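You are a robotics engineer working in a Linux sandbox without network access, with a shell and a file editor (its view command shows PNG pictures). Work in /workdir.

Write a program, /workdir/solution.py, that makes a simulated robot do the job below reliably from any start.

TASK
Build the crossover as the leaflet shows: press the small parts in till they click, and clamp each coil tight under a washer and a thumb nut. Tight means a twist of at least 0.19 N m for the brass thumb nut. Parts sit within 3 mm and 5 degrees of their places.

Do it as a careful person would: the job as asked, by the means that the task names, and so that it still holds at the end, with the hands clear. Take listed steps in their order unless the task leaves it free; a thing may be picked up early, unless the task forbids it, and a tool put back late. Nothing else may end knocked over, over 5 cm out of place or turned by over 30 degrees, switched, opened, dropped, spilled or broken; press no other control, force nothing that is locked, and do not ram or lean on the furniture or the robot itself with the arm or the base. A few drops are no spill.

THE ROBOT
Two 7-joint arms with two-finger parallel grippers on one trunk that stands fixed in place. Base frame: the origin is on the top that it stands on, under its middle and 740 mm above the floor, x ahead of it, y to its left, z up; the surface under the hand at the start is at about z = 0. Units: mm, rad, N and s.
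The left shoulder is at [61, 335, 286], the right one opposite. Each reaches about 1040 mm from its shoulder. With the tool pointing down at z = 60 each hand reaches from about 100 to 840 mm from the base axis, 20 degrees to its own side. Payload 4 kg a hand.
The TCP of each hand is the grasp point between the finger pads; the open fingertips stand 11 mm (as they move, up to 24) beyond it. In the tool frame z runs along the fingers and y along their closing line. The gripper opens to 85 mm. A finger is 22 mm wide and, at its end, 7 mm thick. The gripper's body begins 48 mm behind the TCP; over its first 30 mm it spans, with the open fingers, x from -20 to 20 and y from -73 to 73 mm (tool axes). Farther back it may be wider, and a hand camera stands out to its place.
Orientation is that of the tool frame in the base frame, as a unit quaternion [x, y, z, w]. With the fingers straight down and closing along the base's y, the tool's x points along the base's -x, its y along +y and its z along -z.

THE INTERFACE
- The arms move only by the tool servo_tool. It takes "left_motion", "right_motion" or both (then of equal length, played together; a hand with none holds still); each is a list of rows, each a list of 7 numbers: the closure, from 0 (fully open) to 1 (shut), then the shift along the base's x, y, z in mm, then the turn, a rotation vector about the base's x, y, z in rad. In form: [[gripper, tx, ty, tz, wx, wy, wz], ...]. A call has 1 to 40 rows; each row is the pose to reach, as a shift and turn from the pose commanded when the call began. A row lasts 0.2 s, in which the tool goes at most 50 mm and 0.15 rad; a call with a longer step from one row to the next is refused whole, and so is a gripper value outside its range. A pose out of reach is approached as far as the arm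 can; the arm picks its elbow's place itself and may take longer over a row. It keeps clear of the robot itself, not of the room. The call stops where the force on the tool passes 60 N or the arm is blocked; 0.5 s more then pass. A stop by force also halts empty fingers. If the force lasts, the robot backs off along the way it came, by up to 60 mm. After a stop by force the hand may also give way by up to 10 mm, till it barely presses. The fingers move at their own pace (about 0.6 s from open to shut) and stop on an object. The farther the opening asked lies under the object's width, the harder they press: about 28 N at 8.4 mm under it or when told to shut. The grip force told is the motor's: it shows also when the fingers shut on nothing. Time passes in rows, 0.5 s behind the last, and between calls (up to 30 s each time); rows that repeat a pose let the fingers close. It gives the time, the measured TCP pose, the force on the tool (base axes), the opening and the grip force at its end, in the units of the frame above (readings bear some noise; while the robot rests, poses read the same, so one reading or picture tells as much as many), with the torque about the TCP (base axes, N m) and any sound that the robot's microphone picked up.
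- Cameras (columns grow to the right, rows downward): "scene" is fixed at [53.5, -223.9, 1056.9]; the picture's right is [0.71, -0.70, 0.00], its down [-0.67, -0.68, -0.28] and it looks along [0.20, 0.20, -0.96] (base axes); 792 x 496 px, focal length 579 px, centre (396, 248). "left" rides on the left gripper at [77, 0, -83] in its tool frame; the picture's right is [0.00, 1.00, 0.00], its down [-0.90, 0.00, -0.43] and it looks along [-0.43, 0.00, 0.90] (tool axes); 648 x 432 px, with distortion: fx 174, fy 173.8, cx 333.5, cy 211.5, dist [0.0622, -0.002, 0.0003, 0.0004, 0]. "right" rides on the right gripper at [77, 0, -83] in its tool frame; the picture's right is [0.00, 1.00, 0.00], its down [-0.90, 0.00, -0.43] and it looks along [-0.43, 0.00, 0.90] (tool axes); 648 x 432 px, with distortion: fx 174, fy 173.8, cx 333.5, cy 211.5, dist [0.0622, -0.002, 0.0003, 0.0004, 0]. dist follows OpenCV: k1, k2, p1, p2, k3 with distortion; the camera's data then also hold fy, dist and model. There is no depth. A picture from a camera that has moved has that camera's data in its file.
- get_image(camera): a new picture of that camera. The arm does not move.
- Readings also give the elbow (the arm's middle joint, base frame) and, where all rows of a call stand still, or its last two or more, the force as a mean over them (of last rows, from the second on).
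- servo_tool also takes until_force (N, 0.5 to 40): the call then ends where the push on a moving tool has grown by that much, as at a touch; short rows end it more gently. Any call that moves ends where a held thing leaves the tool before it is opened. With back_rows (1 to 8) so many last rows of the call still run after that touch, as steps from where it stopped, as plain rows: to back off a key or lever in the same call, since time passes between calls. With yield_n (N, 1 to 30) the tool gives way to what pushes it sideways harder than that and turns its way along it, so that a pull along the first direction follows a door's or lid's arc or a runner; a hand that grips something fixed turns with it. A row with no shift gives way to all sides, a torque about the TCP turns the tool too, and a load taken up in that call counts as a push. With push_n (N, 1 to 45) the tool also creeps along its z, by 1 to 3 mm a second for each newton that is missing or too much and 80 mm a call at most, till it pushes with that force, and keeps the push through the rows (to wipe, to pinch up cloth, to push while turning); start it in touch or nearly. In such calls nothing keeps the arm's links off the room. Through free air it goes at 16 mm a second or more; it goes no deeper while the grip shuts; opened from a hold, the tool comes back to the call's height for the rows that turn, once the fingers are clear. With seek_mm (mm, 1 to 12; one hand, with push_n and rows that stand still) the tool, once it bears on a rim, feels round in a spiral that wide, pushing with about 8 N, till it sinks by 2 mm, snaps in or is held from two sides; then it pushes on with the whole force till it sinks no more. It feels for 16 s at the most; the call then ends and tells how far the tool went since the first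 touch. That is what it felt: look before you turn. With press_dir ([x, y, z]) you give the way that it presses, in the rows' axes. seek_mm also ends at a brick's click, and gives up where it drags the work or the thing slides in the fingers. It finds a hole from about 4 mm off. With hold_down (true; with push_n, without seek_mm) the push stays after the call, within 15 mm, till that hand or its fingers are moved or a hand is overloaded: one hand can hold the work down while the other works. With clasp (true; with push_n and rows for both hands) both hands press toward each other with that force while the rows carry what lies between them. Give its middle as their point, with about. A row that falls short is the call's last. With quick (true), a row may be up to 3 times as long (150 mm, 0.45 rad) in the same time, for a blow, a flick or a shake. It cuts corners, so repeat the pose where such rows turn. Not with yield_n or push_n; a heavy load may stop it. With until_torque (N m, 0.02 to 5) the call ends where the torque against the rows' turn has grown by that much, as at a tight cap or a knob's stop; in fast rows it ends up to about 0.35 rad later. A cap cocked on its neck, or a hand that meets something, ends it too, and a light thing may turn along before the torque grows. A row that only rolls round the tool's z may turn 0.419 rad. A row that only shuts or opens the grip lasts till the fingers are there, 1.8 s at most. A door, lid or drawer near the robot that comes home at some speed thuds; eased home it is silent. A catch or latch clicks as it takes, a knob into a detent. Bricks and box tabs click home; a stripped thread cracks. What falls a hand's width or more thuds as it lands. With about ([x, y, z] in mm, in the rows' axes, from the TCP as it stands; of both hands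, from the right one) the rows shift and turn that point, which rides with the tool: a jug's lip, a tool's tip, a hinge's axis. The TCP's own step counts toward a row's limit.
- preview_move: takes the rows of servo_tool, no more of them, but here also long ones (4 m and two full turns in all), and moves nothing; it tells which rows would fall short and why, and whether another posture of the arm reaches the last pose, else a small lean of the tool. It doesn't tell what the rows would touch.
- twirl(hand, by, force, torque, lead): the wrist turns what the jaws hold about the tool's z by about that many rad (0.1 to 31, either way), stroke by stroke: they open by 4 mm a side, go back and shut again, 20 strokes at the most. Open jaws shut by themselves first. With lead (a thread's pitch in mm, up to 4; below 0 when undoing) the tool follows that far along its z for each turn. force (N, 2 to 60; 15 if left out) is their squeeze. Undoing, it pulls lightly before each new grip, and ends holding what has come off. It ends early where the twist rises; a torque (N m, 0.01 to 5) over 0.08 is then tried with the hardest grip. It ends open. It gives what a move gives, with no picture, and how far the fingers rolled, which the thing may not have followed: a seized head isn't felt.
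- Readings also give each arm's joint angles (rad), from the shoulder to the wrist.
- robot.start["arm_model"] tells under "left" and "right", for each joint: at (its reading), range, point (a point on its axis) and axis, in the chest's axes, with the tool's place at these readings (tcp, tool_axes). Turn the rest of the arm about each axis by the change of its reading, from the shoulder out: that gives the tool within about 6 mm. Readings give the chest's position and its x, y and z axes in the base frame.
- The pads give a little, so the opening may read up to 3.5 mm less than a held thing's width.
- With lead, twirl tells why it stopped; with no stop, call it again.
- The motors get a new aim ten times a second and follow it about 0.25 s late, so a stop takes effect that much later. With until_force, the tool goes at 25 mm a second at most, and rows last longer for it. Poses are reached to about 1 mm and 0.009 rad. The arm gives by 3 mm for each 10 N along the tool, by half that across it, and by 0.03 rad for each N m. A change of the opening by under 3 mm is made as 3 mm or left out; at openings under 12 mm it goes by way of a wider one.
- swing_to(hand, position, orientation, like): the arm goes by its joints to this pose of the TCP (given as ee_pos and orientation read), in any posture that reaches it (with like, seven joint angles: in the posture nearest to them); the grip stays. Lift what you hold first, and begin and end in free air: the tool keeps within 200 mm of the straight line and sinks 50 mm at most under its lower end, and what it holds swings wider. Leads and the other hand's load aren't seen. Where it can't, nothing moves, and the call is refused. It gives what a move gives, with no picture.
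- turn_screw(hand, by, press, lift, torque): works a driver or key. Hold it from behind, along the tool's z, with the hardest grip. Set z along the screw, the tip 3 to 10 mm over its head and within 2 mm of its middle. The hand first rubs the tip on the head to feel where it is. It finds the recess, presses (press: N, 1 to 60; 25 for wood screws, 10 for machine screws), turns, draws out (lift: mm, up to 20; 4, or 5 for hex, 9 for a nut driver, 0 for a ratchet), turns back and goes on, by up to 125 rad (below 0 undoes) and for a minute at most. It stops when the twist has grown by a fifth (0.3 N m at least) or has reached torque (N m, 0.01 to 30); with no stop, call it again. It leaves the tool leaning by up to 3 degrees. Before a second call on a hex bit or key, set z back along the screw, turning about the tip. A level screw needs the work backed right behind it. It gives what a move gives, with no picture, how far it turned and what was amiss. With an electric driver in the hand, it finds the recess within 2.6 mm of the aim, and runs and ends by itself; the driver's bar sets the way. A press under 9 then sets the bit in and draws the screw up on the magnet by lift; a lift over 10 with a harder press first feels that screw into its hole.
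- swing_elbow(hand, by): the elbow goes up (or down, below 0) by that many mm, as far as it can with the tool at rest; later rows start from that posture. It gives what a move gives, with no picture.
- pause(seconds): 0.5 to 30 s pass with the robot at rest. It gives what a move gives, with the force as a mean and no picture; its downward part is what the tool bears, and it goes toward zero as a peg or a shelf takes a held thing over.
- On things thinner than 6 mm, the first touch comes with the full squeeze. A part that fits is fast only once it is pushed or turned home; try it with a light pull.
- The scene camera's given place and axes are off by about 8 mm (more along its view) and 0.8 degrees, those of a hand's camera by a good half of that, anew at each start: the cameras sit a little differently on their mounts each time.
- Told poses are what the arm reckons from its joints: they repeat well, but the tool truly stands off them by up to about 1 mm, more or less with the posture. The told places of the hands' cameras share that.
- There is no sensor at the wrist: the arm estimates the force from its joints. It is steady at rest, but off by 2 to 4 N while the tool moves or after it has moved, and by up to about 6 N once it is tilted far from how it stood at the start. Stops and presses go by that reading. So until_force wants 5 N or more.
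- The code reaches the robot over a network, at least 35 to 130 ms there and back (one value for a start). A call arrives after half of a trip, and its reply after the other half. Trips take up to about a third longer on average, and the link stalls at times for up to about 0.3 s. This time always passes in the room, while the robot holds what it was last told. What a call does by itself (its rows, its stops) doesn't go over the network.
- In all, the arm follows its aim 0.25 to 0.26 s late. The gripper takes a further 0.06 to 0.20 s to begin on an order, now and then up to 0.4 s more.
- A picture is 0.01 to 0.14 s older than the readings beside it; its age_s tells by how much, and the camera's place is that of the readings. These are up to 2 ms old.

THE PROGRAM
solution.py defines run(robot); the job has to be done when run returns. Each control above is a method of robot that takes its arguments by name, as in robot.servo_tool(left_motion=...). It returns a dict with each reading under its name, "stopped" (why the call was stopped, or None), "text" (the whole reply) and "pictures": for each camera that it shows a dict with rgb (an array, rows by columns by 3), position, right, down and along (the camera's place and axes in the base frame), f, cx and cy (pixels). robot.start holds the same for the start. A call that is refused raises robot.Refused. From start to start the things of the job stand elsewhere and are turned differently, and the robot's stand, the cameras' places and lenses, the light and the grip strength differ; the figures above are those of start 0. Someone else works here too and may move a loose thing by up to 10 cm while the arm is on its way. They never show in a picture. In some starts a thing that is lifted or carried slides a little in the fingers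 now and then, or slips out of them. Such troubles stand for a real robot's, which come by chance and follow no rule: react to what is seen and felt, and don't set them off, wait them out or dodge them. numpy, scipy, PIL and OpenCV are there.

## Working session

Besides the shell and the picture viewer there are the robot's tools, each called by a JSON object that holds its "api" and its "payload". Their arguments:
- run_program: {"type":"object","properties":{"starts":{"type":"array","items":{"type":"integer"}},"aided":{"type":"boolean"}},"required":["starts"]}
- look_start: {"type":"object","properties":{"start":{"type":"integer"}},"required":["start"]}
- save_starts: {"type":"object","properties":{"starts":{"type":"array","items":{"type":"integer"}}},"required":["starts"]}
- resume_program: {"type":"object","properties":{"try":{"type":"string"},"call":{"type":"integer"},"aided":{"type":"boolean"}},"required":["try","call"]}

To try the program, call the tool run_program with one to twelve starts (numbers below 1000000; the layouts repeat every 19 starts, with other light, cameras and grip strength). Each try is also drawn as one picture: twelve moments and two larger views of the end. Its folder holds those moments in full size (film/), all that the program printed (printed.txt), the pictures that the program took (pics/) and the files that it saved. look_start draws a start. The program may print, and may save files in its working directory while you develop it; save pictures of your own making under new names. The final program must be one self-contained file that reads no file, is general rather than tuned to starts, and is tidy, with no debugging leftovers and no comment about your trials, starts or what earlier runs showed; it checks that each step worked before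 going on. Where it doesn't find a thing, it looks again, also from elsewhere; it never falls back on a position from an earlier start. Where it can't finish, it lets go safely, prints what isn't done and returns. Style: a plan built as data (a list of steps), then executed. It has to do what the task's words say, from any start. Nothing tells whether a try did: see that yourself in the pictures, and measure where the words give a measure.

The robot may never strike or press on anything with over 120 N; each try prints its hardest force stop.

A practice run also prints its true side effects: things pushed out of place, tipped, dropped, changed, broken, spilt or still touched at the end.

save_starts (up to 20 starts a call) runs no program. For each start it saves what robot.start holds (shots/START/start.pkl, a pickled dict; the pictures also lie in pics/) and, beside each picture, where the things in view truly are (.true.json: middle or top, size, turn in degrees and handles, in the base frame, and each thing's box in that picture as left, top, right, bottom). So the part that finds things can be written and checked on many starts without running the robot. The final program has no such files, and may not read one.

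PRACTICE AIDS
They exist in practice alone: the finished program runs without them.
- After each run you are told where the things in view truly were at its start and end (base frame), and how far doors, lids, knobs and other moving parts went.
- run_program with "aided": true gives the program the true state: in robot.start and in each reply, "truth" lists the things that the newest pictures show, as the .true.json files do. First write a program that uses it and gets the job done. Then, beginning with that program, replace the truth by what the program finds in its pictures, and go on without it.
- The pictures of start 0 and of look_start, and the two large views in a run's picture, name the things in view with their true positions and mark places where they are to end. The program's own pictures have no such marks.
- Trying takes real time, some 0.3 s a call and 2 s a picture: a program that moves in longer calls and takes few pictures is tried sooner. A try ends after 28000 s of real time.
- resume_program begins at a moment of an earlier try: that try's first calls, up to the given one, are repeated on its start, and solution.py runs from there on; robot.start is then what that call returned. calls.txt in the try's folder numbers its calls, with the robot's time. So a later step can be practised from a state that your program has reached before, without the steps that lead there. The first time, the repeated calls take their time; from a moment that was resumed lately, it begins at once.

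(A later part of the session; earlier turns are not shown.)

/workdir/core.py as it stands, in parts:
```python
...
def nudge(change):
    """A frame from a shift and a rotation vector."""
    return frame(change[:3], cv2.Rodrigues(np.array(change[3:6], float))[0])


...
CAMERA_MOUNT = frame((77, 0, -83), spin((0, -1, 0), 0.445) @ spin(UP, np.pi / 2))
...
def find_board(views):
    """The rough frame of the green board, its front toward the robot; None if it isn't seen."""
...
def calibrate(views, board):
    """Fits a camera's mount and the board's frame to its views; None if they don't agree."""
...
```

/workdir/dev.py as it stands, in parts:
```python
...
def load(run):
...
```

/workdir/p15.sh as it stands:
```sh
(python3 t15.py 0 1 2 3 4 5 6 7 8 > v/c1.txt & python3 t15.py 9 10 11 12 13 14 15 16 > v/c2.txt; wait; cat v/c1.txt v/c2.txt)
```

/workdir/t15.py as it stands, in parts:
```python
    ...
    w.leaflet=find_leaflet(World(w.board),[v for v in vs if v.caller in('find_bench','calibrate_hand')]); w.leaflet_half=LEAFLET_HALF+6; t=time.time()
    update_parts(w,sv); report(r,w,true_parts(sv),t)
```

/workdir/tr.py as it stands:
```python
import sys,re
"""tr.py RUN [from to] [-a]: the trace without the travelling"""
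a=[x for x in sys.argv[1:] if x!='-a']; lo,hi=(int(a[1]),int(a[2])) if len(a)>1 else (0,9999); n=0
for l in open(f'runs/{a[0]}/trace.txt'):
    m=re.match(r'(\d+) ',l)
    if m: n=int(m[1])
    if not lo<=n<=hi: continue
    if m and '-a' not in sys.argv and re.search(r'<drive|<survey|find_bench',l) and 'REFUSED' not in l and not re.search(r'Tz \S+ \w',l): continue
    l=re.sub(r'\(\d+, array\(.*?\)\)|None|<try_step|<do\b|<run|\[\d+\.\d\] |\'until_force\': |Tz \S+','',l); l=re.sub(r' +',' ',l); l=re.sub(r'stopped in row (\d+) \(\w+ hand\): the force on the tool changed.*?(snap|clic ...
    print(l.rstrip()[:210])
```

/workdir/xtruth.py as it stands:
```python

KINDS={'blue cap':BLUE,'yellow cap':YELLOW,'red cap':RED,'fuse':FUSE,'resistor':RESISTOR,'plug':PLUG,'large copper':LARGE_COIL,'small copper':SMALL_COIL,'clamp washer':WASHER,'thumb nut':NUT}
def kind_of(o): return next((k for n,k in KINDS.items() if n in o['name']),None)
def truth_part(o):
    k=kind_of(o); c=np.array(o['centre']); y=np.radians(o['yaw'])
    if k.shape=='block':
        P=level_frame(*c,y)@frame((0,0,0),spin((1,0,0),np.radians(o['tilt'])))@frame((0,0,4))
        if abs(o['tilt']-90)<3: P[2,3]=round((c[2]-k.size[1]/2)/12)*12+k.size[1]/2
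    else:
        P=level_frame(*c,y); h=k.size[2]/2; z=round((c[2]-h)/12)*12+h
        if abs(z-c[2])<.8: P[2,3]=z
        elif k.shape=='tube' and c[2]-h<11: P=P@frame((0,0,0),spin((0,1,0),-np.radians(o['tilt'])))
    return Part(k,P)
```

```bash
cd /workdir; sed -i 's/^    update_parts(w,sv); report(r,w,true_parts(sv),t)/    update_parts(w,sv); report(r,w,true_parts(sv),t); import resource; print("  MB",resource.getrusage(0).ru_maxrss>>10) if r in (RUNS[0],RUNS[9]) else 0/' t15.py; bash p15.sh | grep -v '^$' | cut -c1-200; python3 - <<'EOF'
import resource
from dev import *
print('base',resource.getrusage(0).ru_maxrss>>10)
L,vs=load('023_start4'); cv=[v for v in vs if v.caller=='calibrate_hand' and v.hand=='left']; m=cv[0].mount; b=cv[0].board
import time; t=time.time()
for v in cv: v.mount=CAMERA_MOUNT
f=calibrate(cv,b@nudge([5,-6,0,0,0,0.02])); print(time.time()-t,(f[0]-m)[:3,3],(f[1]-b)[:3,3],resource.getrusage(0).ru_maxrss>>10)
find_board([v for v in vs if v.caller=='find_bench']); print(resource.getrusage(0).ru_maxrss>>10)
EOF
```

```text
022_start2 14 185 14.4s min 0.55 med [0.71 0.72 0.13 0.44] ghosts termin 0.31 [-108.   29.   26.] termin 0.26 [-114.   74.   26.]
  MB 244
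022_start3 14 174 11.8s min 0.59 med [0.7  0.53 0.13 0.49] ghosts termin 0.31 [-109.  -69.   17.] termin 0.25 [-115.   27.   20.]
   resistor 0.67 rival 0.68 ('fuse', array([0., 0., 1.])) d [ 0.19 -0.48  0.  ] a 0 at [ 390.31 -309.94    6.5 ]
023_start4 14 135 11.5s min 0.49 med [0.67 0.51 0.07 0.42] ghosts termin 0.28 [-108.  -69.   17.] small  0.21 [ 81. -12.  35.]
   fuse 0.49 rival 0.16 ('resistor', array([0., 1., 0.])) d [-0.11  0.36  0.  ] a 3 at [ 186. -264.    6.]
022_start5 14 133 12.0s min 0.52 med [0.75 0.93 0.21 0.43] ghosts termin 0.29 [-108.  -69.   19.] termin 0.20 [ 58. -63.  29.]
023_start6 14 118 11.1s min 0.50 med [0.71 0.45 0.1  0.41] ghosts termin 0.23 [ 9. 73. 28.] termin 0.19 [-110.  -67.   20.]
023_start7 14 183 17.3s min 0.52 med [0.64 0.47 0.1  0.42] ghosts termin 0.30 [-113.   68.   19.] small  0.26 [336.  97.  22.]
   resistor 0.58 rival 0.77 ('fuse', array([0., 0., 1.])) d [-0.63 -0.09  0.  ] a 2 at [  80.   -130.14    6.5 ]
022_start8 14 149 13.1s min 0.50 med [0.72 0.7  0.22 0.45] ghosts termin 0.22 [-109.    7.   19.] termin 0.21 [-113.  -38.   21.]
   resistor 0.74 rival 0.72 ('fuse', array([0., 0., 1.])) d [-0.38 -0.12  0.  ] a 1 at [ 175.05 -147.37    6.5 ]
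   fuse 0.50 rival 0.18 ('washer', array([0., 0., 1.])) d [ 0.13 -0.11  0.  ] a 8 at [233.  17.   6.]
023_start9 14 188 14.5s min 0.54 med [0.67 0.83 0.12 0.39] ghosts termin 0.27 [-108.  -69.   19.] resist 0.27 [-2.  8. 18.]
   thumb nut 0.58 rival 0.57 ('washer', array([0., 0., 1.])) d [ 1.28 -0.25  0.  ] a 0 at [471.  419.    7.5]
023_start10 14 201 15.5s min 0.53 med [0.71 0.53 0.05 0.47] ghosts termin 0.47 [113.  -4.  28.] termin 0.33 [113.   2.  22.]
   resistor 0.55 rival 0.72 ('fuse', array([0., 0., 1.])) d [ 0.47 -0.68  0.  ] a 2 at [ 353.32 -416.03    6.5 ]
023_start11 14 207 15.1s min 0.54 med [0.75 0.9  0.21 0.45] ghosts fuse 0.37 [-84. -22.  19.] termin 0.32 [-110.  -69.   17.]
  MB 243
023_start12 14 122 8.0s min 0.51 med [0.7  0.74 0.12 0.4 ] ghosts termin 0.24 [118. -59.  18.] resist 0.23 [-118.  -17.   21.]
   small coil 0.65 rival 0.16 ('large coil', array([0., 0., 1.])) d [-2.89  3.03  0.  ] a 0 at [-106.  108.   10.]
023_start13 14 177 12.7s min 0.41 med [0.66 1.46 0.27 0.35] ghosts termin 0.25 [-108.  -71.   17.] termin 0.23 [-108.  -68.   20.]
   resistor 0.58 rival 0.70 ('fuse', array([0., 0., 1.])) d [-0.81 -0.    0.  ] a 0 at [467.04  83.44   6.5 ]
   fuse 0.41 rival 0.12 ('resistor', array([0., 1., 0.])) d [-1.57 -0.49  0.  ] a 0 at [ 194. -362.    6.]
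023_start14 14 167 13.6s min 0.56 med [0.74 0.39 0.12 0.45] ghosts fuse 0.24 [ 70. -24.  18.] termin 0.24 [-109.  -67.   20.]
022_start15 14 199 15.9s min 0.56 med [0.71 0.55 0.05 0.45] ghosts termin 0.34 [106.  -3.  29.] resist 0.30 [111. 154.   6.]
023_start16 14 220 21.2s min 0.52 med [0.68 0.65 0.07 0.38] ghosts termin 0.34 [108.  -4.  29.] termin 0.25 [113.  80.  28.]
   thumb nut 0.62 rival 0.72 ('washer', array([0., 0., 1.])) d [ 0.87 -0.32  0.  ] a 0 at [126.  265.    7.5]
023_start17 14 178 13.0s min 0.52 med [0.66 0.72 0.35 0.43] ghosts small  0.46 [ 214. -115.   25.] fuse 0.31 [-84. -20.  20.]
   resistor 0.79 rival 0.73 ('fuse', array([0., 0., 1.])) d [-0.13 -0.73  0.  ] a 0 at [ 410.37 -103.95    6.5 ]
   resistor 0.71 rival 0.78 ('fuse', array([0., 0., 1.])) d [ 0.54 -0.45  0.  ] a 1 at [ 385.12 -312.61    6.5 ]
023_start18 14 167 16.5s min 0.47 med [0.6  0.69 0.25 0.32] ghosts termin 0.25 [-113.   46.   20.] termin 0.22 [19. 72. 20.]
   resistor 0.49 rival 0.64 ('fuse', array([0., 0., 1.])) d [0.07 0.66 0.  ] a 1 at [ 111.56 -158.68    6.5 ]
   fuse 0.47 rival 0.18 ('washer', array([0., 0., 1.])) d [-0.17  0.9   0.  ] a 2 at [219. -79.   6.]
   small coil 0.49 rival 0.12 ('large coil', array([0., 0., 1.])) d [0.53 0.1  0.  ] a 0 at [287. 200.  10.]
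   thumb nut 0.48 rival 0.22 ('yellow capacitor', array([0., 0., 1.])) d [-0.35  0.34  0.  ] a 0 at [203.  -35.    7.5]
base 91
5.155627489089966 [ 0.   -0.    0.01] [ 0.   -0.   -0.01] 137
143
```

{"api": "run_program", "payload": {"starts": [31,32,33,34,35,36,37,38,39,40,41,42], "aided": true}}

```text
start 31: the program ran to its end; ended at 520 s after 257 calls; force stops 0; side effects: none; picture: runs/025_start31/film.png
truly, at the start (base frame, mm): large copper coil middle [205.0, 391.0, 13.0], turned -135.0 degrees; nylon clamp washer middle [78.0, -71.0, 4.0], turned -109.0 degrees; nylon clamp washer middle [174.0, 315.0, 4.0], turned 45.0 degrees; brass thumb nut middle [204.0, 190.0, 8.0], turned -25.0 degrees; brass thumb nut middle [112.0, 150.0, 8.0], turned -135.0 degrees; red capacitor middle [613.0, -98.0, 13.0], turned -114.0 degrees; yellow capacitor middle [549.0, -232.0, 10.0], turned 37.0 degrees; blue capacitor middle [330.0, -295.0, 8.0], turned 174.0 degrees; cartridge fuse middle [626.0, -182.0, 6.0], turned 86.0 degrees; ceramic resistor middle [525.0, -306.0, 7.0], turned 129.0 degrees; ceramic resistor middle [463.0, -37.0, 7.0], turned -168.0 degrees; terminal plug middle [156.0, -197.0, 8.0], turned -172.0 degrees; terminal plug middle [316.0, -361.0, 8.0], turned -122.0 degrees; leaflet middle [444.0, 181.0, 133.0], turned -45.0 degrees; spine board middle [584.0, -315.0, 50.0], turned 45.0 degrees; end board middle [610.0, -341.0, 50.0], turned 45.0 degrees
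truly, at the end (base frame, mm): large copper coil middle [205.0, 391.0, 13.0], turned -135.0 degrees; nylon clamp washer middle [78.0, -71.0, 4.0], turned -109.0 degrees; nylon clamp washer middle [174.0, 315.0, 4.0], turned 45.0 degrees; brass thumb nut middle [204.0, 190.0, 8.0], turned -25.0 degrees; brass thumb nut middle [112.0, 150.0, 8.0], turned -135.0 degrees; red capacitor middle [302.0, 49.0, 29.0], turned -45.0 degrees; yellow capacitor middle [270.0, 16.0, 26.0], turned 135.0 degrees; blue capacitor middle [242.0, -13.0, 24.0], turned -45.0 degrees; cartridge fuse middle [279.0, -92.0, 22.0], turned 135.0 degrees; ceramic resistor middle [311.0, -59.0, 25.0], turned -45.0 degrees; ceramic resistor middle [190.0, 49.0, 24.0], turned -45.0 degrees; terminal plug middle [160.0, 19.0, 26.0], turned -45.0 degrees; terminal plug middle [290.0, -343.0, 13.0], turned -171.0 degrees; spine board middle [584.0, -315.0, 50.0], turned 45.0 degrees; end board middle [610.0, -341.0, 50.0], turned 45.0 degrees; deflector board middle [625.0, -427.0, 50.0], turned 45.0 degrees
OUT: the terminal plug slipped out of the fingers
OUT: the left hand has no way out of the other's way
OUT: the left hand has no way out of the other's way
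OUT: the left hand has no way out of the other's way
OUT: the left hand has no way out of the other's way
OUT: the left hand has no way out of the other's way
Stopped: the terminal plug could not be fitted
the left hand has no way out of the other's way
Not done: terminal plug at OUT
Not done: large coil at left stud
Not done: small coil at right stud
Not done: washer at left stud
Not done: washer at right stud
Not done: thumb nut at left stud
Not done: thumb nut at right stud
real 724 s; sim 520.3

start 32: the program ran to its end; ended at 1351 s after 525 calls; force stops 0; side effects: none; picture: runs/025_start32/film.png
truly, at the start (base frame, mm): large copper coil middle [351.0, 200.0, 13.0], turned -33.0 degrees; nylon clamp washer middle [156.0, 129.0, 4.0], turned 115.0 degrees; small copper coil middle [93.0, 42.0, 10.0], turned -49.0 degrees; nylon clamp washer middle [491.0, 350.0, 4.0], turned 169.0 degrees; brass thumb nut middle [291.0, 322.0, 8.0], turned 94.0 degrees; brass thumb nut middle [421.0, 237.0, 8.0], turned -67.0 degrees; red capacitor middle [362.0, -385.0, 13.0], turned 47.0 degrees; yellow capacitor middle [440.0, -382.0, 10.0], turned -97.0 degrees; blue capacitor middle [480.0, -318.0, 8.0], turned -28.0 degrees; cartridge fuse middle [194.0, -362.0, 6.0], turned -74.0 degrees; ceramic resistor middle [471.0, 84.0, 7.0], turned -82.0 degrees; terminal plug middle [210.0, 18.0, 8.0], turned -159.0 degrees; terminal plug middle [135.0, -60.0, 8.0], turned 8.0 degrees; leaflet middle [594.0, 79.0, 133.0], turned -90.0 degrees; spine board middle [340.0, -436.0, 50.0], turned 0.0 degrees; end board middle [340.0, -472.0, 50.0], turned 0.0 degrees
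truly, at the end (base frame, mm): large copper coil middle [378.0, 100.0, 25.0], turned -55.0 degrees; nylon clamp washer middle [378.0, 100.0, 42.0], turned -153.0 degrees; small copper coil middle [383.0, -63.0, 22.0], turned -117.0 degrees; nylon clamp washer middle [383.0, -63.0, 36.0], turned 79.0 degrees; brass thumb nut middle [384.0, -62.0, 47.0], turned 136.0 degrees; brass thumb nut middle [378.0, 100.0, 53.0], turned -94.0 degrees; red capacitor middle [398.0, 19.0, 29.0], turned -90.0 degrees; yellow capacitor middle [352.0, 20.0, 26.0], turned -90.0 degrees; blue capacitor middle [311.0, 21.0, 24.0], turned 90.0 degrees; cartridge fuse middle [282.0, -63.0, 22.0], turned -90.0 degrees; ceramic resistor middle [319.0, 100.0, 24.0], turned -90.0 degrees; ceramic resistor middle [328.0, -62.0, 24.0], turned -90.0 degrees; terminal plug middle [276.0, 100.0, 26.0], turned -90.0 degrees; terminal plug middle [273.0, 20.0, 26.0], turned -90.0 degrees; deflector board middle [290.0, -544.0, 50.0], turned 0.0 degrees; long divider middle [340.0, -508.0, 50.0], turned 0.0 degrees
OUT: the terminal plug slipped out of the fingers
The crossover is built.
real 2250 s; sim 1350.5

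start 33: the program ran to its end; ended at 562 s after 270 calls; force stops 0; side effects: none; picture: runs/025_start33/film.png
truly, at the start (base frame, mm): large copper coil middle [203.0, 72.0, 13.0], turned -156.0 degrees; nylon clamp washer middle [210.0, 458.0, 4.0], turned -97.0 degrees; small copper coil middle [533.0, 469.0, 10.0], turned -31.0 degrees; nylon clamp washer middle [305.0, 293.0, 4.0], turned -42.0 degrees; brass thumb nut middle [471.0, 286.0, 8.0], turned 59.0 degrees; brass thumb nut middle [508.0, 395.0, 8.0], turned -81.0 degrees; red capacitor middle [235.0, -16.0, 13.0], turned 74.0 degrees; yellow capacitor middle [406.0, -254.0, 10.0], turned 145.0 degrees; blue capacitor middle [296.0, -145.0, 20.0], turned 87.0 degrees; cartridge fuse middle [457.0, -157.0, 18.0], turned 109.0 degrees; ceramic resistor middle [182.0, -65.0, 7.0], turned 89.0 degrees; ceramic resistor middle [203.0, -177.0, 7.0], turned -102.0 degrees; terminal plug middle [652.0, -192.0, 8.0], turned 95.0 degrees; terminal plug middle [319.0, -265.0, 8.0], turned 7.0 degrees; leaflet middle [645.0, 125.0, 133.0], turned -89.0 degrees; crossover board middle [390.0, 120.0, 27.0], turned -90.0 degrees
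truly, at the end (base frame, mm): large copper coil middle [203.0, 72.0, 13.0], turned -156.0 degrees; nylon clamp washer middle [210.0, 458.0, 4.0], turned -97.0 degrees; small copper coil middle [533.0, 469.0, 10.0], turned -31.0 degrees; nylon clamp washer middle [305.0, 293.0, 4.0], turned -42.0 degrees; brass thumb nut middle [471.0, 286.0, 8.0], turned 59.0 degrees; brass thumb nut middle [508.0, 395.0, 8.0], turned -81.0 degrees; red capacitor middle [448.0, 121.0, 29.0], turned 90.0 degrees; yellow capacitor middle [402.0, 120.0, 26.0], turned -90.0 degrees; blue capacitor middle [361.0, 121.0, 24.0], turned 90.0 degrees; cartridge fuse middle [457.0, -157.0, 18.0], turned 109.0 degrees; ceramic resistor middle [369.0, 200.0, 25.0], turned 90.0 degrees; ceramic resistor middle [212.0, -28.0, 7.0], turned -150.0 degrees; terminal plug middle [652.0, -192.0, 8.0], turned 95.0 degrees; terminal plug middle [319.0, -265.0, 8.0], turned 7.0 degrees; crossover board middle [390.0, 120.0, 27.0], turned -90.0 degrees; spine board middle [390.0, -336.0, 50.0], turned 0.0 degrees
R2: the resistor doesn't click in
R2: the resistor doesn't click in
R2: there is no way to bring the resistor to R2
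Stopped: there is no room to lay the resistor down
there is no room to lay the resistor down
the right hand has no way out of the other's way
Not done: resistor at R2
Not done: fuse at 2 A
Not done: terminal plug at IN
Not done: terminal plug at OUT
Not done: large coil at left stud
Not done: small coil at right stud
Not done: washer at left stud
Not done: washer at right stud
Not done: thumb nut at left stud
Not done: thumb nut at right stud
real 808 s; sim 561.7

start 34: the program ran to its end; ended at 1255 s after 486 calls; force stops 0; side effects: none; picture: runs/025_start34/film.png
truly, at the start (base frame, mm): large copper coil middle [360.0, 285.0, 13.0], turned 71.0 degrees; nylon clamp washer middle [211.0, 252.0, 4.0], turned 127.0 degrees; small copper coil middle [333.0, 454.0, 10.0], turned 3.0 degrees; nylon clamp washer middle [274.0, 115.0, 4.0], turned -8.0 degrees; brass thumb nut middle [495.0, 349.0, 8.0], turned 65.0 degrees; brass thumb nut middle [284.0, 250.0, 8.0], turned -54.0 degrees; red capacitor middle [285.0, -298.0, 20.0], turned 91.0 degrees; yellow capacitor middle [229.0, -234.0, 10.0], turned -17.0 degrees; blue capacitor middle [519.0, -193.0, 8.0], turned 107.0 degrees; cartridge fuse middle [463.0, -268.0, 18.0], turned 10.0 degrees; ceramic resistor middle [482.0, -104.0, 7.0], turned 171.0 degrees; ceramic resistor middle [225.0, -9.0, 7.0], turned -169.0 degrees; terminal plug middle [593.0, -287.0, 8.0], turned 118.0 degrees; terminal plug middle [143.0, -127.0, 8.0], turned -158.0 degrees; spine board middle [390.0, -386.0, 50.0], turned 0.0 degrees; end board middle [390.0, -422.0, 50.0], turned 0.0 degrees
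truly, at the end (base frame, mm): large copper coil middle [428.0, 150.0, 25.0], turned 2.0 degrees; nylon clamp washer middle [435.0, -12.0, 36.0], turned -174.0 degrees; small copper coil middle [435.0, -12.0, 22.0], turned -123.0 degrees; nylon clamp washer middle [428.0, 151.0, 42.0], turned -8.0 degrees; brass thumb nut middle [434.0, -12.0, 47.0], turned -32.0 degrees; brass thumb nut middle [428.0, 150.0, 53.0], turned -61.0 degrees; red capacitor middle [448.0, 70.0, 29.0], turned 90.0 degrees; yellow capacitor middle [402.0, 70.0, 26.0], turned -91.0 degrees; blue capacitor middle [361.0, 71.0, 24.0], turned -90.0 degrees; cartridge fuse middle [332.0, -11.0, 22.0], turned 90.0 degrees; ceramic resistor middle [378.0, -12.0, 25.0], turned -90.0 degrees; ceramic resistor middle [369.0, 150.0, 24.0], turned -90.0 degrees; terminal plug middle [323.0, 71.0, 26.0], turned -90.0 degrees; terminal plug middle [326.0, 150.0, 26.0], turned -90.0 degrees; deflector board middle [340.0, -494.0, 50.0], turned 0.0 degrees; mortised side panel middle [390.0, -720.0, 8.0], turned -90.0 degrees
right stud: the small coil slipped out of the fingers
The crossover is built.
real 2155 s; sim 1254.7

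start 35: the program ran to its end; ended at 1286 s after 483 calls; force stops 0; side effects: none; picture: runs/025_start35/film.png
truly, at the start (base frame, mm): large copper coil middle [409.0, 328.0, 13.0], turned 80.0 degrees; nylon clamp washer middle [270.0, 250.0, 4.0], turned -131.0 degrees; small copper coil middle [360.0, 149.0, 10.0], turned -18.0 degrees; nylon clamp washer middle [172.0, 79.0, 4.0], turned -57.0 degrees; brass thumb nut middle [153.0, 133.0, 8.0], turned -38.0 degrees; brass thumb nut middle [126.0, 265.0, 8.0], turned -156.0 degrees; red capacitor middle [195.0, -239.0, 13.0], turned -70.0 degrees; yellow capacitor middle [353.0, -414.0, 10.0], turned 113.0 degrees; blue capacitor middle [466.0, -400.0, 8.0], turned -120.0 degrees; cartridge fuse middle [290.0, -345.0, 18.0], turned -155.0 degrees; ceramic resistor middle [106.0, -62.0, 7.0], turned -109.0 degrees; ceramic resistor middle [513.0, -318.0, 7.0], turned -17.0 degrees; terminal plug middle [216.0, -79.0, 8.0], turned -135.0 degrees; terminal plug middle [297.0, -204.0, 8.0], turned 12.0 degrees; leaflet middle [591.0, -2.0, 133.0], turned -89.0 degrees; crossover board middle [340.0, -30.0, 27.0], turned -90.0 degrees
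truly, at the end (base frame, mm): large copper coil middle [379.0, 51.0, 25.0], turned 35.0 degrees; nylon clamp washer middle [384.0, -112.0, 36.0], turned -63.0 degrees; small copper coil middle [384.0, -112.0, 22.0], turned -41.0 degrees; nylon clamp washer middle [379.0, 50.0, 42.0], turned -34.0 degrees; brass thumb nut middle [378.0, 51.0, 53.0], turned -40.0 degrees; brass thumb nut middle [384.0, -111.0, 47.0], turned -141.0 degrees; red capacitor middle [398.0, -30.0, 29.0], turned -90.0 degrees; yellow capacitor middle [352.0, -29.0, 26.0], turned 90.0 degrees; blue capacitor middle [311.0, -29.0, 24.0], turned 90.0 degrees; cartridge fuse middle [282.0, -112.0, 22.0], turned 90.0 degrees; ceramic resistor middle [319.0, 51.0, 24.0], turned -90.0 degrees; ceramic resistor middle [328.0, -111.0, 24.0], turned -90.0 degrees; terminal plug middle [276.0, 50.0, 26.0], turned -90.0 degrees; terminal plug middle [273.0, -30.0, 26.0], turned -90.0 degrees; deflector board middle [290.0, -594.0, 50.0], turned 0.0 degrees; tall thumb nut middle [399.0, 782.0, 79.0], turned -90.0 degrees
The crossover is built.
real 2221 s; sim 1285.8

start 36: the program ran to its end; ended at 1184 s after 457 calls; force stops 0; side effects: none; picture: runs/025_start36/film.png
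truly, at the start (base frame, mm): large copper coil middle [473.0, 301.0, 13.0], turned -67.0 degrees; nylon clamp washer middle [320.0, 453.0, 4.0], turned 99.0 degrees; small copper coil middle [423.0, 392.0, 10.0], turned -94.0 degrees; nylon clamp washer middle [277.0, 240.0, 4.0], turned -30.0 degrees; brass thumb nut middle [266.0, 409.0, 8.0], turned -14.0 degrees; brass thumb nut middle [157.0, 147.0, 8.0], turned 79.0 degrees; red capacitor middle [200.0, -281.0, 13.0], turned 57.0 degrees; yellow capacitor middle [225.0, 74.0, 10.0], turned -78.0 degrees; blue capacitor middle [320.0, -130.0, 20.0], turned -129.0 degrees; cartridge fuse middle [167.0, -151.0, 6.0], turned 63.0 degrees; ceramic resistor middle [411.0, -100.0, 7.0], turned -9.0 degrees; ceramic resistor middle [383.0, -316.0, 7.0], turned 148.0 degrees; terminal plug middle [546.0, -273.0, 8.0], turned -82.0 degrees; terminal plug middle [169.0, -73.0, 8.0], turned -49.0 degrees; spine board middle [340.0, -386.0, 50.0], turned 0.0 degrees; leaflet middle [578.0, 4.0, 133.0], turned -86.0 degrees
truly, at the end (base frame, mm): large copper coil middle [378.0, 150.0, 25.0], turned -90.0 degrees; nylon clamp washer middle [383.0, -12.0, 36.0], turned 8.0 degrees; small copper coil middle [383.0, -13.0, 22.0], turned -117.0 degrees; nylon clamp washer middle [378.0, 150.0, 42.0], turned 83.0 degrees; brass thumb nut middle [384.0, -12.0, 47.0], turned 29.0 degrees; brass thumb nut middle [378.0, 150.0, 53.0], turned 143.0 degrees; red capacitor middle [398.0, 69.0, 29.0], turned 90.0 degrees; yellow capacitor middle [352.0, 70.0, 26.0], turned -90.0 degrees; blue capacitor middle [311.0, 71.0, 24.0], turned -90.0 degrees; cartridge fuse middle [282.0, -13.0, 22.0], turned 90.0 degrees; ceramic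 resistor middle [319.0, 150.0, 24.0], turned -90.0 degrees; ceramic resistor middle [328.0, -12.0, 24.0], turned 90.0 degrees; terminal plug middle [276.0, 150.0, 26.0], turned -90.0 degrees; terminal plug middle [273.0, 70.0, 26.0], turned -90.0 degrees; deflector board middle [290.0, -494.0, 50.0], turned 0.0 degrees; beech brace post middle [410.0, -494.0, 50.0], turned 90.0 degrees
The crossover is built.
real 2224 s; sim 1184.0

start 37: the program ran to its end; ended at 1061 s after 410 calls; force stops 0; side effects: none; picture: runs/025_start37/film.png
truly, at the start (base frame, mm): large copper coil middle [534.0, 337.0, 13.0], turned -177.0 degrees; nylon clamp washer middle [369.0, 240.0, 4.0], turned -98.0 degrees; small copper coil middle [287.0, 200.0, 10.0], turned 139.0 degrees; nylon clamp washer middle [432.0, 310.0, 4.0], turned -120.0 degrees; brass thumb nut middle [203.0, -35.0, 8.0], turned -79.0 degrees; brass thumb nut middle [402.0, 191.0, 8.0], turned -34.0 degrees; red capacitor middle [444.0, -262.0, 25.0], turned -154.0 degrees; yellow capacitor middle [367.0, -363.0, 10.0], turned 171.0 degrees; blue capacitor middle [563.0, -326.0, 8.0], turned -158.0 degrees; cartridge fuse middle [219.0, -79.0, 6.0], turned -3.0 degrees; ceramic resistor middle [110.0, -155.0, 7.0], turned 23.0 degrees; ceramic resistor middle [199.0, -175.0, 7.0], turned 106.0 degrees; terminal plug middle [569.0, -383.0, 8.0], turned -173.0 degrees; terminal plug middle [558.0, -240.0, 8.0], turned 139.0 degrees; leaflet middle [617.0, 14.0, 133.0], turned -85.0 degrees; spine board middle [390.0, -436.0, 50.0], turned 0.0 degrees
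truly, at the end (base frame, mm): large copper coil middle [428.0, 99.0, 25.0], turned 161.0 degrees; nylon clamp washer middle [427.0, 100.0, 42.0], turned -97.0 degrees; small copper coil middle [433.0, -63.0, 22.0], turned 116.0 degrees; nylon clamp washer middle [434.0, -63.0, 36.0], turned -120.0 degrees; brass thumb nut middle [434.0, -62.0, 47.0], turned -40.0 degrees; brass thumb nut middle [428.0, 100.0, 53.0], turned -62.0 degrees; red capacitor middle [448.0, 20.0, 29.0], turned -90.0 degrees; yellow capacitor middle [402.0, 20.0, 26.0], turned -90.0 degrees; blue capacitor middle [361.0, 21.0, 24.0], turned -90.0 degrees; cartridge fuse middle [332.0, -61.0, 22.0], turned 90.0 degrees; ceramic resistor middle [378.0, -62.0, 24.0], turned -90.0 degrees; ceramic resistor middle [369.0, 100.0, 24.0], turned -90.0 degrees; terminal plug middle [326.0, 100.0, 26.0], turned -90.0 degrees; terminal plug middle [323.0, 20.0, 26.0], turned -90.0 degrees; deflector board middle [340.0, -544.0, 50.0], turned 0.0 degrees; long divider middle [390.0, -508.0, 50.0], turned 0.0 degrees
The crossover is built.
real 1898 s; sim 1060.8

start 38: the program ran to its end; ended at 1404 s after 559 calls; force stops 0; side effects: none; picture: runs/025_start38/film.png
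truly, at the start (base frame, mm): large copper coil middle [207.0, 44.0, 13.0], turned 41.0 degrees; nylon clamp washer middle [429.0, 192.0, 4.0], turned -27.0 degrees; small copper coil middle [531.0, 335.0, 10.0], turned 8.0 degrees; nylon clamp washer middle [197.0, 178.0, 4.0], turned -165.0 degrees; brass thumb nut middle [485.0, 184.0, 8.0], turned 79.0 degrees; brass thumb nut middle [311.0, 302.0, 8.0], turned 37.0 degrees; red capacitor middle [482.0, -258.0, 25.0], turned -42.0 degrees; yellow capacitor middle [265.0, -360.0, 10.0], turned -149.0 degrees; blue capacitor middle [543.0, -306.0, 8.0], turned -144.0 degrees; cartridge fuse middle [226.0, -199.0, 6.0], turned -132.0 degrees; ceramic resistor middle [410.0, -376.0, 7.0], turned -151.0 degrees; ceramic resistor middle [131.0, -104.0, 7.0], turned -11.0 degrees; terminal plug middle [241.0, -134.0, 8.0], turned -97.0 degrees; terminal plug middle [416.0, -154.0, 8.0], turned 99.0 degrees; spine board middle [390.0, -436.0, 50.0], turned 0.0 degrees; end board middle [390.0, -472.0, 50.0], turned 0.0 degrees
truly, at the end (base frame, mm): large copper coil middle [428.0, 99.0, 25.0], turned 18.0 degrees; nylon clamp washer middle [427.0, 100.0, 42.0], turned -28.0 degrees; small copper coil middle [433.0, -62.0, 22.0], turned -15.0 degrees; nylon clamp washer middle [434.0, -62.0, 36.0], turned -98.0 degrees; brass thumb nut middle [428.0, 100.0, 53.0], turned -43.0 degrees; brass thumb nut middle [434.0, -62.0, 47.0], turned 73.0 degrees; red capacitor middle [448.0, 21.0, 29.0], turned -90.0 degrees; yellow capacitor middle [402.0, 20.0, 26.0], turned 90.0 degrees; blue capacitor middle [361.0, 21.0, 24.0], turned -90.0 degrees; cartridge fuse middle [332.0, -63.0, 22.0], turned 90.0 degrees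; ceramic resistor middle [369.0, 100.0, 25.0], turned -90.0 degrees; ceramic resistor middle [378.0, -62.0, 24.0], turned -90.0 degrees; terminal plug middle [326.0, 100.0, 26.0], turned 90.0 degrees; terminal plug middle [323.0, 20.0, 26.0], turned -90.0 degrees; deflector board middle [340.0, -544.0, 50.0], turned 0.0 degrees; long divider middle [390.0, -508.0, 50.0], turned 0.0 degrees
3.3 uF: the blue capacitor doesn't find its way in
6.8 uF: the yellow capacitor slipped out of the fingers
6.8 uF: the yellow capacitor slipped out of the fingers
15 uF: the red capacitor slipped out of the fingers
OUT: there is no safe way to take the terminal plug
The crossover is built.
real 2439 s; sim 1403.9

start 39: the program ran to its end; ended at 1271 s after 479 calls; force stops 0; side effects: none; picture: runs/025_start39/film.png
truly, at the start (base frame, mm): large copper coil middle [573.0, 322.0, 13.0], turned 1.0 degrees; nylon clamp washer middle [283.0, 225.0, 4.0], turned -77.0 degrees; small copper coil middle [181.0, 238.0, 10.0], turned 122.0 degrees; nylon clamp washer middle [245.0, 38.0, 4.0], turned -25.0 degrees; brass thumb nut middle [395.0, 264.0, 8.0], turned -106.0 degrees; brass thumb nut middle [319.0, 292.0, 8.0], turned 85.0 degrees; red capacitor middle [306.0, -364.0, 13.0], turned -52.0 degrees; yellow capacitor middle [396.0, -314.0, 22.0], turned -177.0 degrees; blue capacitor middle [210.0, -73.0, 8.0], turned 83.0 degrees; cartridge fuse middle [169.0, 91.0, 6.0], turned 129.0 degrees; ceramic resistor middle [369.0, -387.0, 7.0], turned -100.0 degrees; ceramic resistor middle [172.0, -183.0, 7.0], turned -140.0 degrees; terminal plug middle [172.0, -283.0, 8.0], turned -18.0 degrees; terminal plug middle [250.0, -107.0, 8.0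], turned 179.0 degrees; crossover board middle [390.0, 20.0, 27.0], turned -90.0 degrees; leaflet middle [633.0, 0.0, 133.0], turned -90.0 degrees
truly, at the end (base frame, mm): large copper coil middle [428.0, 100.0, 25.0], turned -179.0 degrees; nylon clamp washer middle [429.0, 100.0, 42.0], turned -56.0 degrees; small copper coil middle [434.0, -62.0, 22.0], turned -171.0 degrees; nylon clamp washer middle [434.0, -62.0, 36.0], turned -117.0 degrees; brass thumb nut middle [428.0, 100.0, 53.0], turned -148.0 degrees; brass thumb nut middle [434.0, -62.0, 47.0], turned -124.0 degrees; red capacitor middle [448.0, 20.0, 29.0], turned 90.0 degrees; yellow capacitor middle [402.0, 20.0, 26.0], turned -90.0 degrees; blue capacitor middle [361.0, 21.0, 24.0], turned 90.0 degrees; cartridge fuse middle [332.0, -62.0, 22.0], turned -90.0 degrees; ceramic resistor middle [378.0, -61.0, 25.0], turned -90.0 degrees; ceramic resistor middle [369.0, 100.0, 24.0], turned -90.0 degrees; terminal plug middle [323.0, 20.0, 26.0], turned 90.0 degrees; terminal plug middle [326.0, 101.0, 26.0], turned -90.0 degrees; deflector board middle [340.0, -544.0, 50.0], turned 0.0 degrees; long divider middle [390.0, -508.0, 50.0], turned 0.0 degrees
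15 uF: the red capacitor slipped out of the fingers
The crossover is built.
real 2255 s; sim 1270.5

start 40: the program ran to its end; ended at 1581 s after 620 calls; force stops 0; side effects: none; picture: runs/025_start40/film.png
truly, at the start (base frame, mm): large copper coil middle [429.0, 313.0, 13.0], turned -39.0 degrees; nylon clamp washer middle [200.0, 248.0, 4.0], turned 100.0 degrees; small copper coil middle [563.0, 438.0, 10.0], turned -21.0 degrees; nylon clamp washer middle [266.0, 404.0, 4.0], turned -149.0 degrees; brass thumb nut middle [319.0, 371.0, 8.0], turned 130.0 degrees; brass thumb nut middle [204.0, 316.0, 8.0], turned 74.0 degrees; red capacitor middle [395.0, -23.0, 13.0], turned 1.0 degrees; yellow capacitor middle [217.0, -163.0, 10.0], turned 170.0 degrees; blue capacitor middle [262.0, 158.0, 8.0], turned 18.0 degrees; cartridge fuse middle [201.0, -42.0, 6.0], turned 19.0 degrees; ceramic resistor middle [574.0, -242.0, 7.0], turned -167.0 degrees; ceramic resistor middle [262.0, -288.0, 7.0], turned 128.0 degrees; terminal plug middle [334.0, -273.0, 8.0], turned -109.0 degrees; terminal plug middle [612.0, -104.0, 8.0], turned 47.0 degrees; leaflet middle [627.0, 155.0, 133.0], turned -91.0 degrees; crossover board middle [390.0, 120.0, 27.0], turned -90.0 degrees
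truly, at the end (base frame, mm): large copper coil middle [428.0, 200.0, 25.0], turned -67.0 degrees; nylon clamp washer middle [427.0, 200.0, 42.0], turned -170.0 degrees; small copper coil middle [434.0, 38.0, 22.0], turned -44.0 degrees; nylon clamp washer middle [433.0, 38.0, 36.0], turned -149.0 degrees; brass thumb nut middle [428.0, 200.0, 53.0], turned 60.0 degrees; brass thumb nut middle [434.0, 38.0, 47.0], turned 111.0 degrees; red capacitor middle [448.0, 119.0, 29.0], turned 90.0 degrees; yellow capacitor middle [402.0, 120.0, 26.0], turned 90.0 degrees; blue capacitor middle [361.0, 119.0, 24.0], turned 90.0 degrees; cartridge fuse middle [332.0, 39.0, 22.0], turned 90.0 degrees; ceramic resistor middle [369.0, 200.0, 25.0], turned -90.0 degrees; ceramic resistor middle [378.0, 38.0, 24.0], turned -90.0 degrees; terminal plug middle [326.0, 200.0, 26.0], turned -90.0 degrees; terminal plug middle [323.0, 120.0, 26.0], turned -90.0 degrees; mortised side panel middle [390.0, -670.0, 8.0], turned -90.0 degrees; deflector board middle [340.0, -444.0, 50.0], turned 0.0 degrees
R1: the resistor doesn't click in
R2: the resistor doesn't click in
R2: the fingers didn't get the resistor squarely
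right stud: the thumb nut slipped out of the fingers
The crossover is built.
real 2495 s; sim 1581.1

start 41: the program ran to its end; ended at 1442 s after 573 calls; force stops 0; side effects: none; picture: runs/025_start41/film.png
truly, at the start (base frame, mm): large copper coil middle [499.0, 393.0, 13.0], turned -94.0 degrees; nylon clamp washer middle [461.0, 17.0, 4.0], turned 84.0 degrees; small copper coil middle [321.0, 242.0, 10.0], turned -39.0 degrees; nylon clamp washer middle [318.0, 403.0, 4.0], turned -49.0 degrees; brass thumb nut middle [149.0, 258.0, 8.0], turned 72.0 degrees; brass thumb nut middle [403.0, 336.0, 8.0], turned -141.0 degrees; red capacitor middle [431.0, -85.0, 13.0], turned -177.0 degrees; yellow capacitor middle [217.0, 79.0, 10.0], turned 40.0 degrees; blue capacitor middle [287.0, -176.0, 20.0], turned 117.0 degrees; cartridge fuse middle [458.0, 181.0, 6.0], turned 124.0 degrees; ceramic resistor middle [391.0, -307.0, 7.0], turned -10.0 degrees; ceramic resistor middle [164.0, -35.0, 7.0], turned -21.0 degrees; terminal plug middle [565.0, -181.0, 8.0], turned 120.0 degrees; leaflet middle [589.0, 70.0, 133.0], turned -90.0 degrees; crossover board middle [340.0, 70.0, 27.0], turned -90.0 degrees; scrap tray middle [422.0, 695.0, 14.0], turned -90.0 degrees
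truly, at the end (base frame, mm): large copper coil middle [378.0, 150.0, 25.0], turned -162.0 degrees; nylon clamp washer middle [378.0, 150.0, 42.0], turned 83.0 degrees; small copper coil middle [384.0, -12.0, 22.0], turned 51.0 degrees; nylon clamp washer middle [383.0, -12.0, 36.0], turned -139.0 degrees; brass thumb nut middle [384.0, -12.0, 47.0], turned 123.0 degrees; brass thumb nut middle [378.0, 150.0, 53.0], turned -168.0 degrees; red capacitor middle [398.0, 69.0, 29.0], turned 90.0 degrees; yellow capacitor middle [352.0, 70.0, 26.0], turned 90.0 degrees; blue capacitor middle [311.0, 71.0, 24.0], turned -90.0 degrees; cartridge fuse middle [282.0, -13.0, 22.0], turned 90.0 degrees; ceramic resistor middle [328.0, -12.0, 24.0], turned -90.0 degrees; ceramic resistor middle [319.0, 150.0, 25.0], turned -90.0 degrees; terminal plug middle [276.0, 150.0, 26.0], turned -90.0 degrees; terminal plug middle [273.0, 70.0, 26.0], turned -90.0 degrees; deflector board middle [290.0, -494.0, 50.0], turned 0.0 degrees; beech brace post middle [410.0, -494.0, 50.0], turned 90.0 degrees
IN: the left hand fell short
IN: the left hand fell short
IN: the left hand fell short
The crossover is built.
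real 2306 s; sim 1442.0

start 42: the program ran to its end; ended at 1195 s after 473 calls; force stops 0; side effects: none; picture: runs/025_start42/film.png
truly, at the start (base frame, mm): large copper coil middle [333.0, 247.0, 13.0], turned 89.0 degrees; nylon clamp washer middle [432.0, 355.0, 4.0], turned -145.0 degrees; small copper coil middle [321.0, 337.0, 10.0], turned -169.0 degrees; nylon clamp washer middle [471.0, 306.0, 4.0], turned -2.0 degrees; brass thumb nut middle [267.0, -25.0, 8.0], turned 23.0 degrees; brass thumb nut middle [408.0, 199.0, 8.0], turned -81.0 degrees; red capacitor middle [543.0, -326.0, 13.0], turned 84.0 degrees; yellow capacitor middle [206.0, -135.0, 10.0], turned -76.0 degrees; blue capacitor middle [573.0, -282.0, 8.0], turned 170.0 degrees; cartridge fuse middle [186.0, -264.0, 6.0], turned -7.0 degrees; ceramic resistor middle [478.0, -145.0, 7.0], turned -99.0 degrees; ceramic resistor middle [523.0, -243.0, 7.0], turned -97.0 degrees; terminal plug middle [389.0, -139.0, 8.0], turned 149.0 degrees; terminal plug middle [561.0, -394.0, 8.0], turned 122.0 degrees; leaflet middle [639.0, 29.0, 133.0], turned -89.0 degrees; crossover board middle [390.0, 20.0, 27.0], turned -90.0 degrees
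truly, at the end (base frame, mm): large copper coil middle [428.0, 100.0, 25.0], turned 22.0 degrees; nylon clamp washer middle [434.0, -62.0, 36.0], turned -168.0 degrees; small copper coil middle [435.0, -62.0, 22.0], turned -127.0 degrees; nylon clamp washer middle [428.0, 100.0, 42.0], turned -69.0 degrees; brass thumb nut middle [434.0, -62.0, 47.0], turned 172.0 degrees; brass thumb nut middle [428.0, 100.0, 53.0], turned -113.0 degrees; red capacitor middle [448.0, 21.0, 29.0], turned 90.0 degrees; yellow capacitor middle [402.0, 20.0, 26.0], turned -90.0 degrees; blue capacitor middle [361.0, 21.0, 24.0], turned -90.0 degrees; cartridge fuse middle [332.0, -63.0, 22.0], turned -90.0 degrees; ceramic resistor middle [369.0, 100.0, 24.0], turned 90.0 degrees; ceramic resistor middle [378.0, -62.0, 25.0], turned -90.0 degrees; terminal plug middle [326.0, 100.0, 26.0], turned -90.0 degrees; terminal plug middle [323.0, 20.0, 26.0], turned -90.0 degrees; deflector board middle [340.0, -544.0, 50.0], turned 0.0 degrees; long divider middle [390.0, -508.0, 50.0], turned 0.0 degrees
The crossover is built.
real 1989 s; sim 1194.8
```

```bash
cd /workdir; cp -r src src_bak2; python3 tr.py 025_start31 236 260 -a | cut -c1-200; echo; grep -E "UPDATE" runs/025_start38/trace.txt | head -3
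```

```text
236 483.2 l swing<drive<carry<over_seat -> [274.1 15.9 169. 2.36 -0. -0. ] j7 -0.2 w 27.2 F [-0.9, -2.3, -1.3]
237 487.4 l swing<drive<carry<over_seat -> [172. 32.1 102.3 -2.36 0.65 0. ] j7 -0.4 w 27.2 F [1.1, -3.2, -1.1]
238 488.6 l go<drive<carry<over_seat -> [172.1 32.1 56.9 -2.36 0.65 -0. ] j7 -0.2 w 27.2 F [-0.7, -1.2, 0.9]
 CARRIED terminal plug [0. 0. 0.] true[-0.7 0.8 -0.7] tilt 1
240 489.6 l go<over_seat<feel_in -> [172.2 32.1 54.7 -2.36 0.65 -0. ] j7 -0.2 w 27.2 F [0.9, -0.7, 1.6]
 GOAL terminal plug [172.5, 32.07, 42.44, -2.36, 0.65, 0.0]
241 491.3 l feel_to<feel_in<press_in {10} -> [172.5 32.1 49.1 -2.36 0.66 0. ] j7 -0.1 w 27.2 F [0.5, -0.9, 4.6] TOUCH
242 493.1 l feel_to<feel_in<press_in {20} -> [172.6 32. 41.9 -2.36 0.66 -0. ] j7 -0.1 w 26.9 F [1.1, 1.3, 23.7] snap
243 493.9 l feel_to<feel_in<press_in -> [172.5 31.8 42.1 -2.36 0.65 -0. ] j7 -0.1 w 26.9 F [-0.3, -1.1, 3.9]
244 494.9 l set_opening<let_go<press_in -> [172.5 32.1 40.8 -2.36 0.65 -0. ] j7 -0.1 w 35.8 F [0.7, -2.7, -1.0]
-- 7 terminal plug t=495 view 39 call 244
245 496.8 l rise<free_hands -> [172. 32.5 104.2 -2.35 0.65 -0.01] j7 -0.4 w 35.8 F [-0.2, -0.8, -0.5]
 pick left at [ 312. -358. 8.] yaw/tilt [-3.71 -1.04] w 27 rank 3.8 rest
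246 498.0 l set_opening<drive<pick -> [172.2 32.6 104.1 -2.35 0.65 -0.01] j7 -0.4 w 40.6 F [-0.2, -0.7, -0.6]
247 501.8 l swing<drive<pick -> [245.5 -1.9 169.1 1.95 0. -0. ] j7 0.1 w 40.6 F [0.5, 1.2, 0.4]
248 505.0 l swing<drive<pick -> [ 231.8 -326.4 147.4 2.05 -0.68 0.22] j7 0.4 w 40.6 F [-1.0, -0.5, 0.8]
249 508.2 l swing<drive<pick -> [ 299.3 -350.3 93. 2.58 -1.05 -0. ] j7 0.7 w 40.6 F [-0.1, -1.5, 1.4]
250 509.2 l go<drive<pick -> [ 298.8 -349.8 59.2 2.58 -1.05 -0. ] j7 0.6 w 40.6 F [-1.1, -2.1, -1.2]
 UPDATE 1 1.6s 186MB []
252 511.7 l go<pick -> [ 301.4 -350.6 51.6 2.58 -1.05 -0. ] j7 0.6 w 40.6 F [-1.8, 0.2, 0.2]
253 513.7 l feel_to<pick {10} -> [ 301.4 -350.1 22.6 2.58 -1.05 -0. ] j7 0.6 w 40.6 F [-1.3, -0.6, 0.3]
254 514.8 l set_opening<grips<pick -> [ 301.3 -350.2 22.9 2.58 -1.05 -0. ] j7 0.6 w 26.9 F [-1.2, -0.7, 0.4]
255 516.0 l rise<pick -> [ 300.8 -349.6 58.3 2.58 -1.04 -0. ] j7 0.6 w 26.9 F [0.0, 0.3, 1.4]
256 517.1 l go<drive<carry<over_seat -> [ 300.6 -349.5 94.6 2.58 -1.04 -0. ] j7 0.7 w 26.9 F [-1.1, 0.6, -0.5]
257 520.3 l swing<drive<carry<over_seat -> [ 237.9 -378.3 141.7 2.21 -0.81 0.17] j7 0.5 w 0.0 F [-2.4, -0.6, 1.3] stopped (left hand): the held thing left the tool; the commanded pose is now the measu
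TROUBLE the terminal plug slipped out of the fingers
TROUBLE the left hand has no way out of the other's way
TROUBLE the left hand has no way out of the other's way
TROUBLE the left hand has no way out of the other's way
TROUBLE the left hand has no way out of the other's way
TROUBLE the left hand has no way out of the other's way
TROUBLE the left hand has no way out of the other's way

    UPDATE 10 8.7s 191MB  
    UPDATE 1 1.4s 191MB [] 
    UPDATE 1 3.3s 191MB ['fuse new[326. -94.  18.]', 'washer'] 
```

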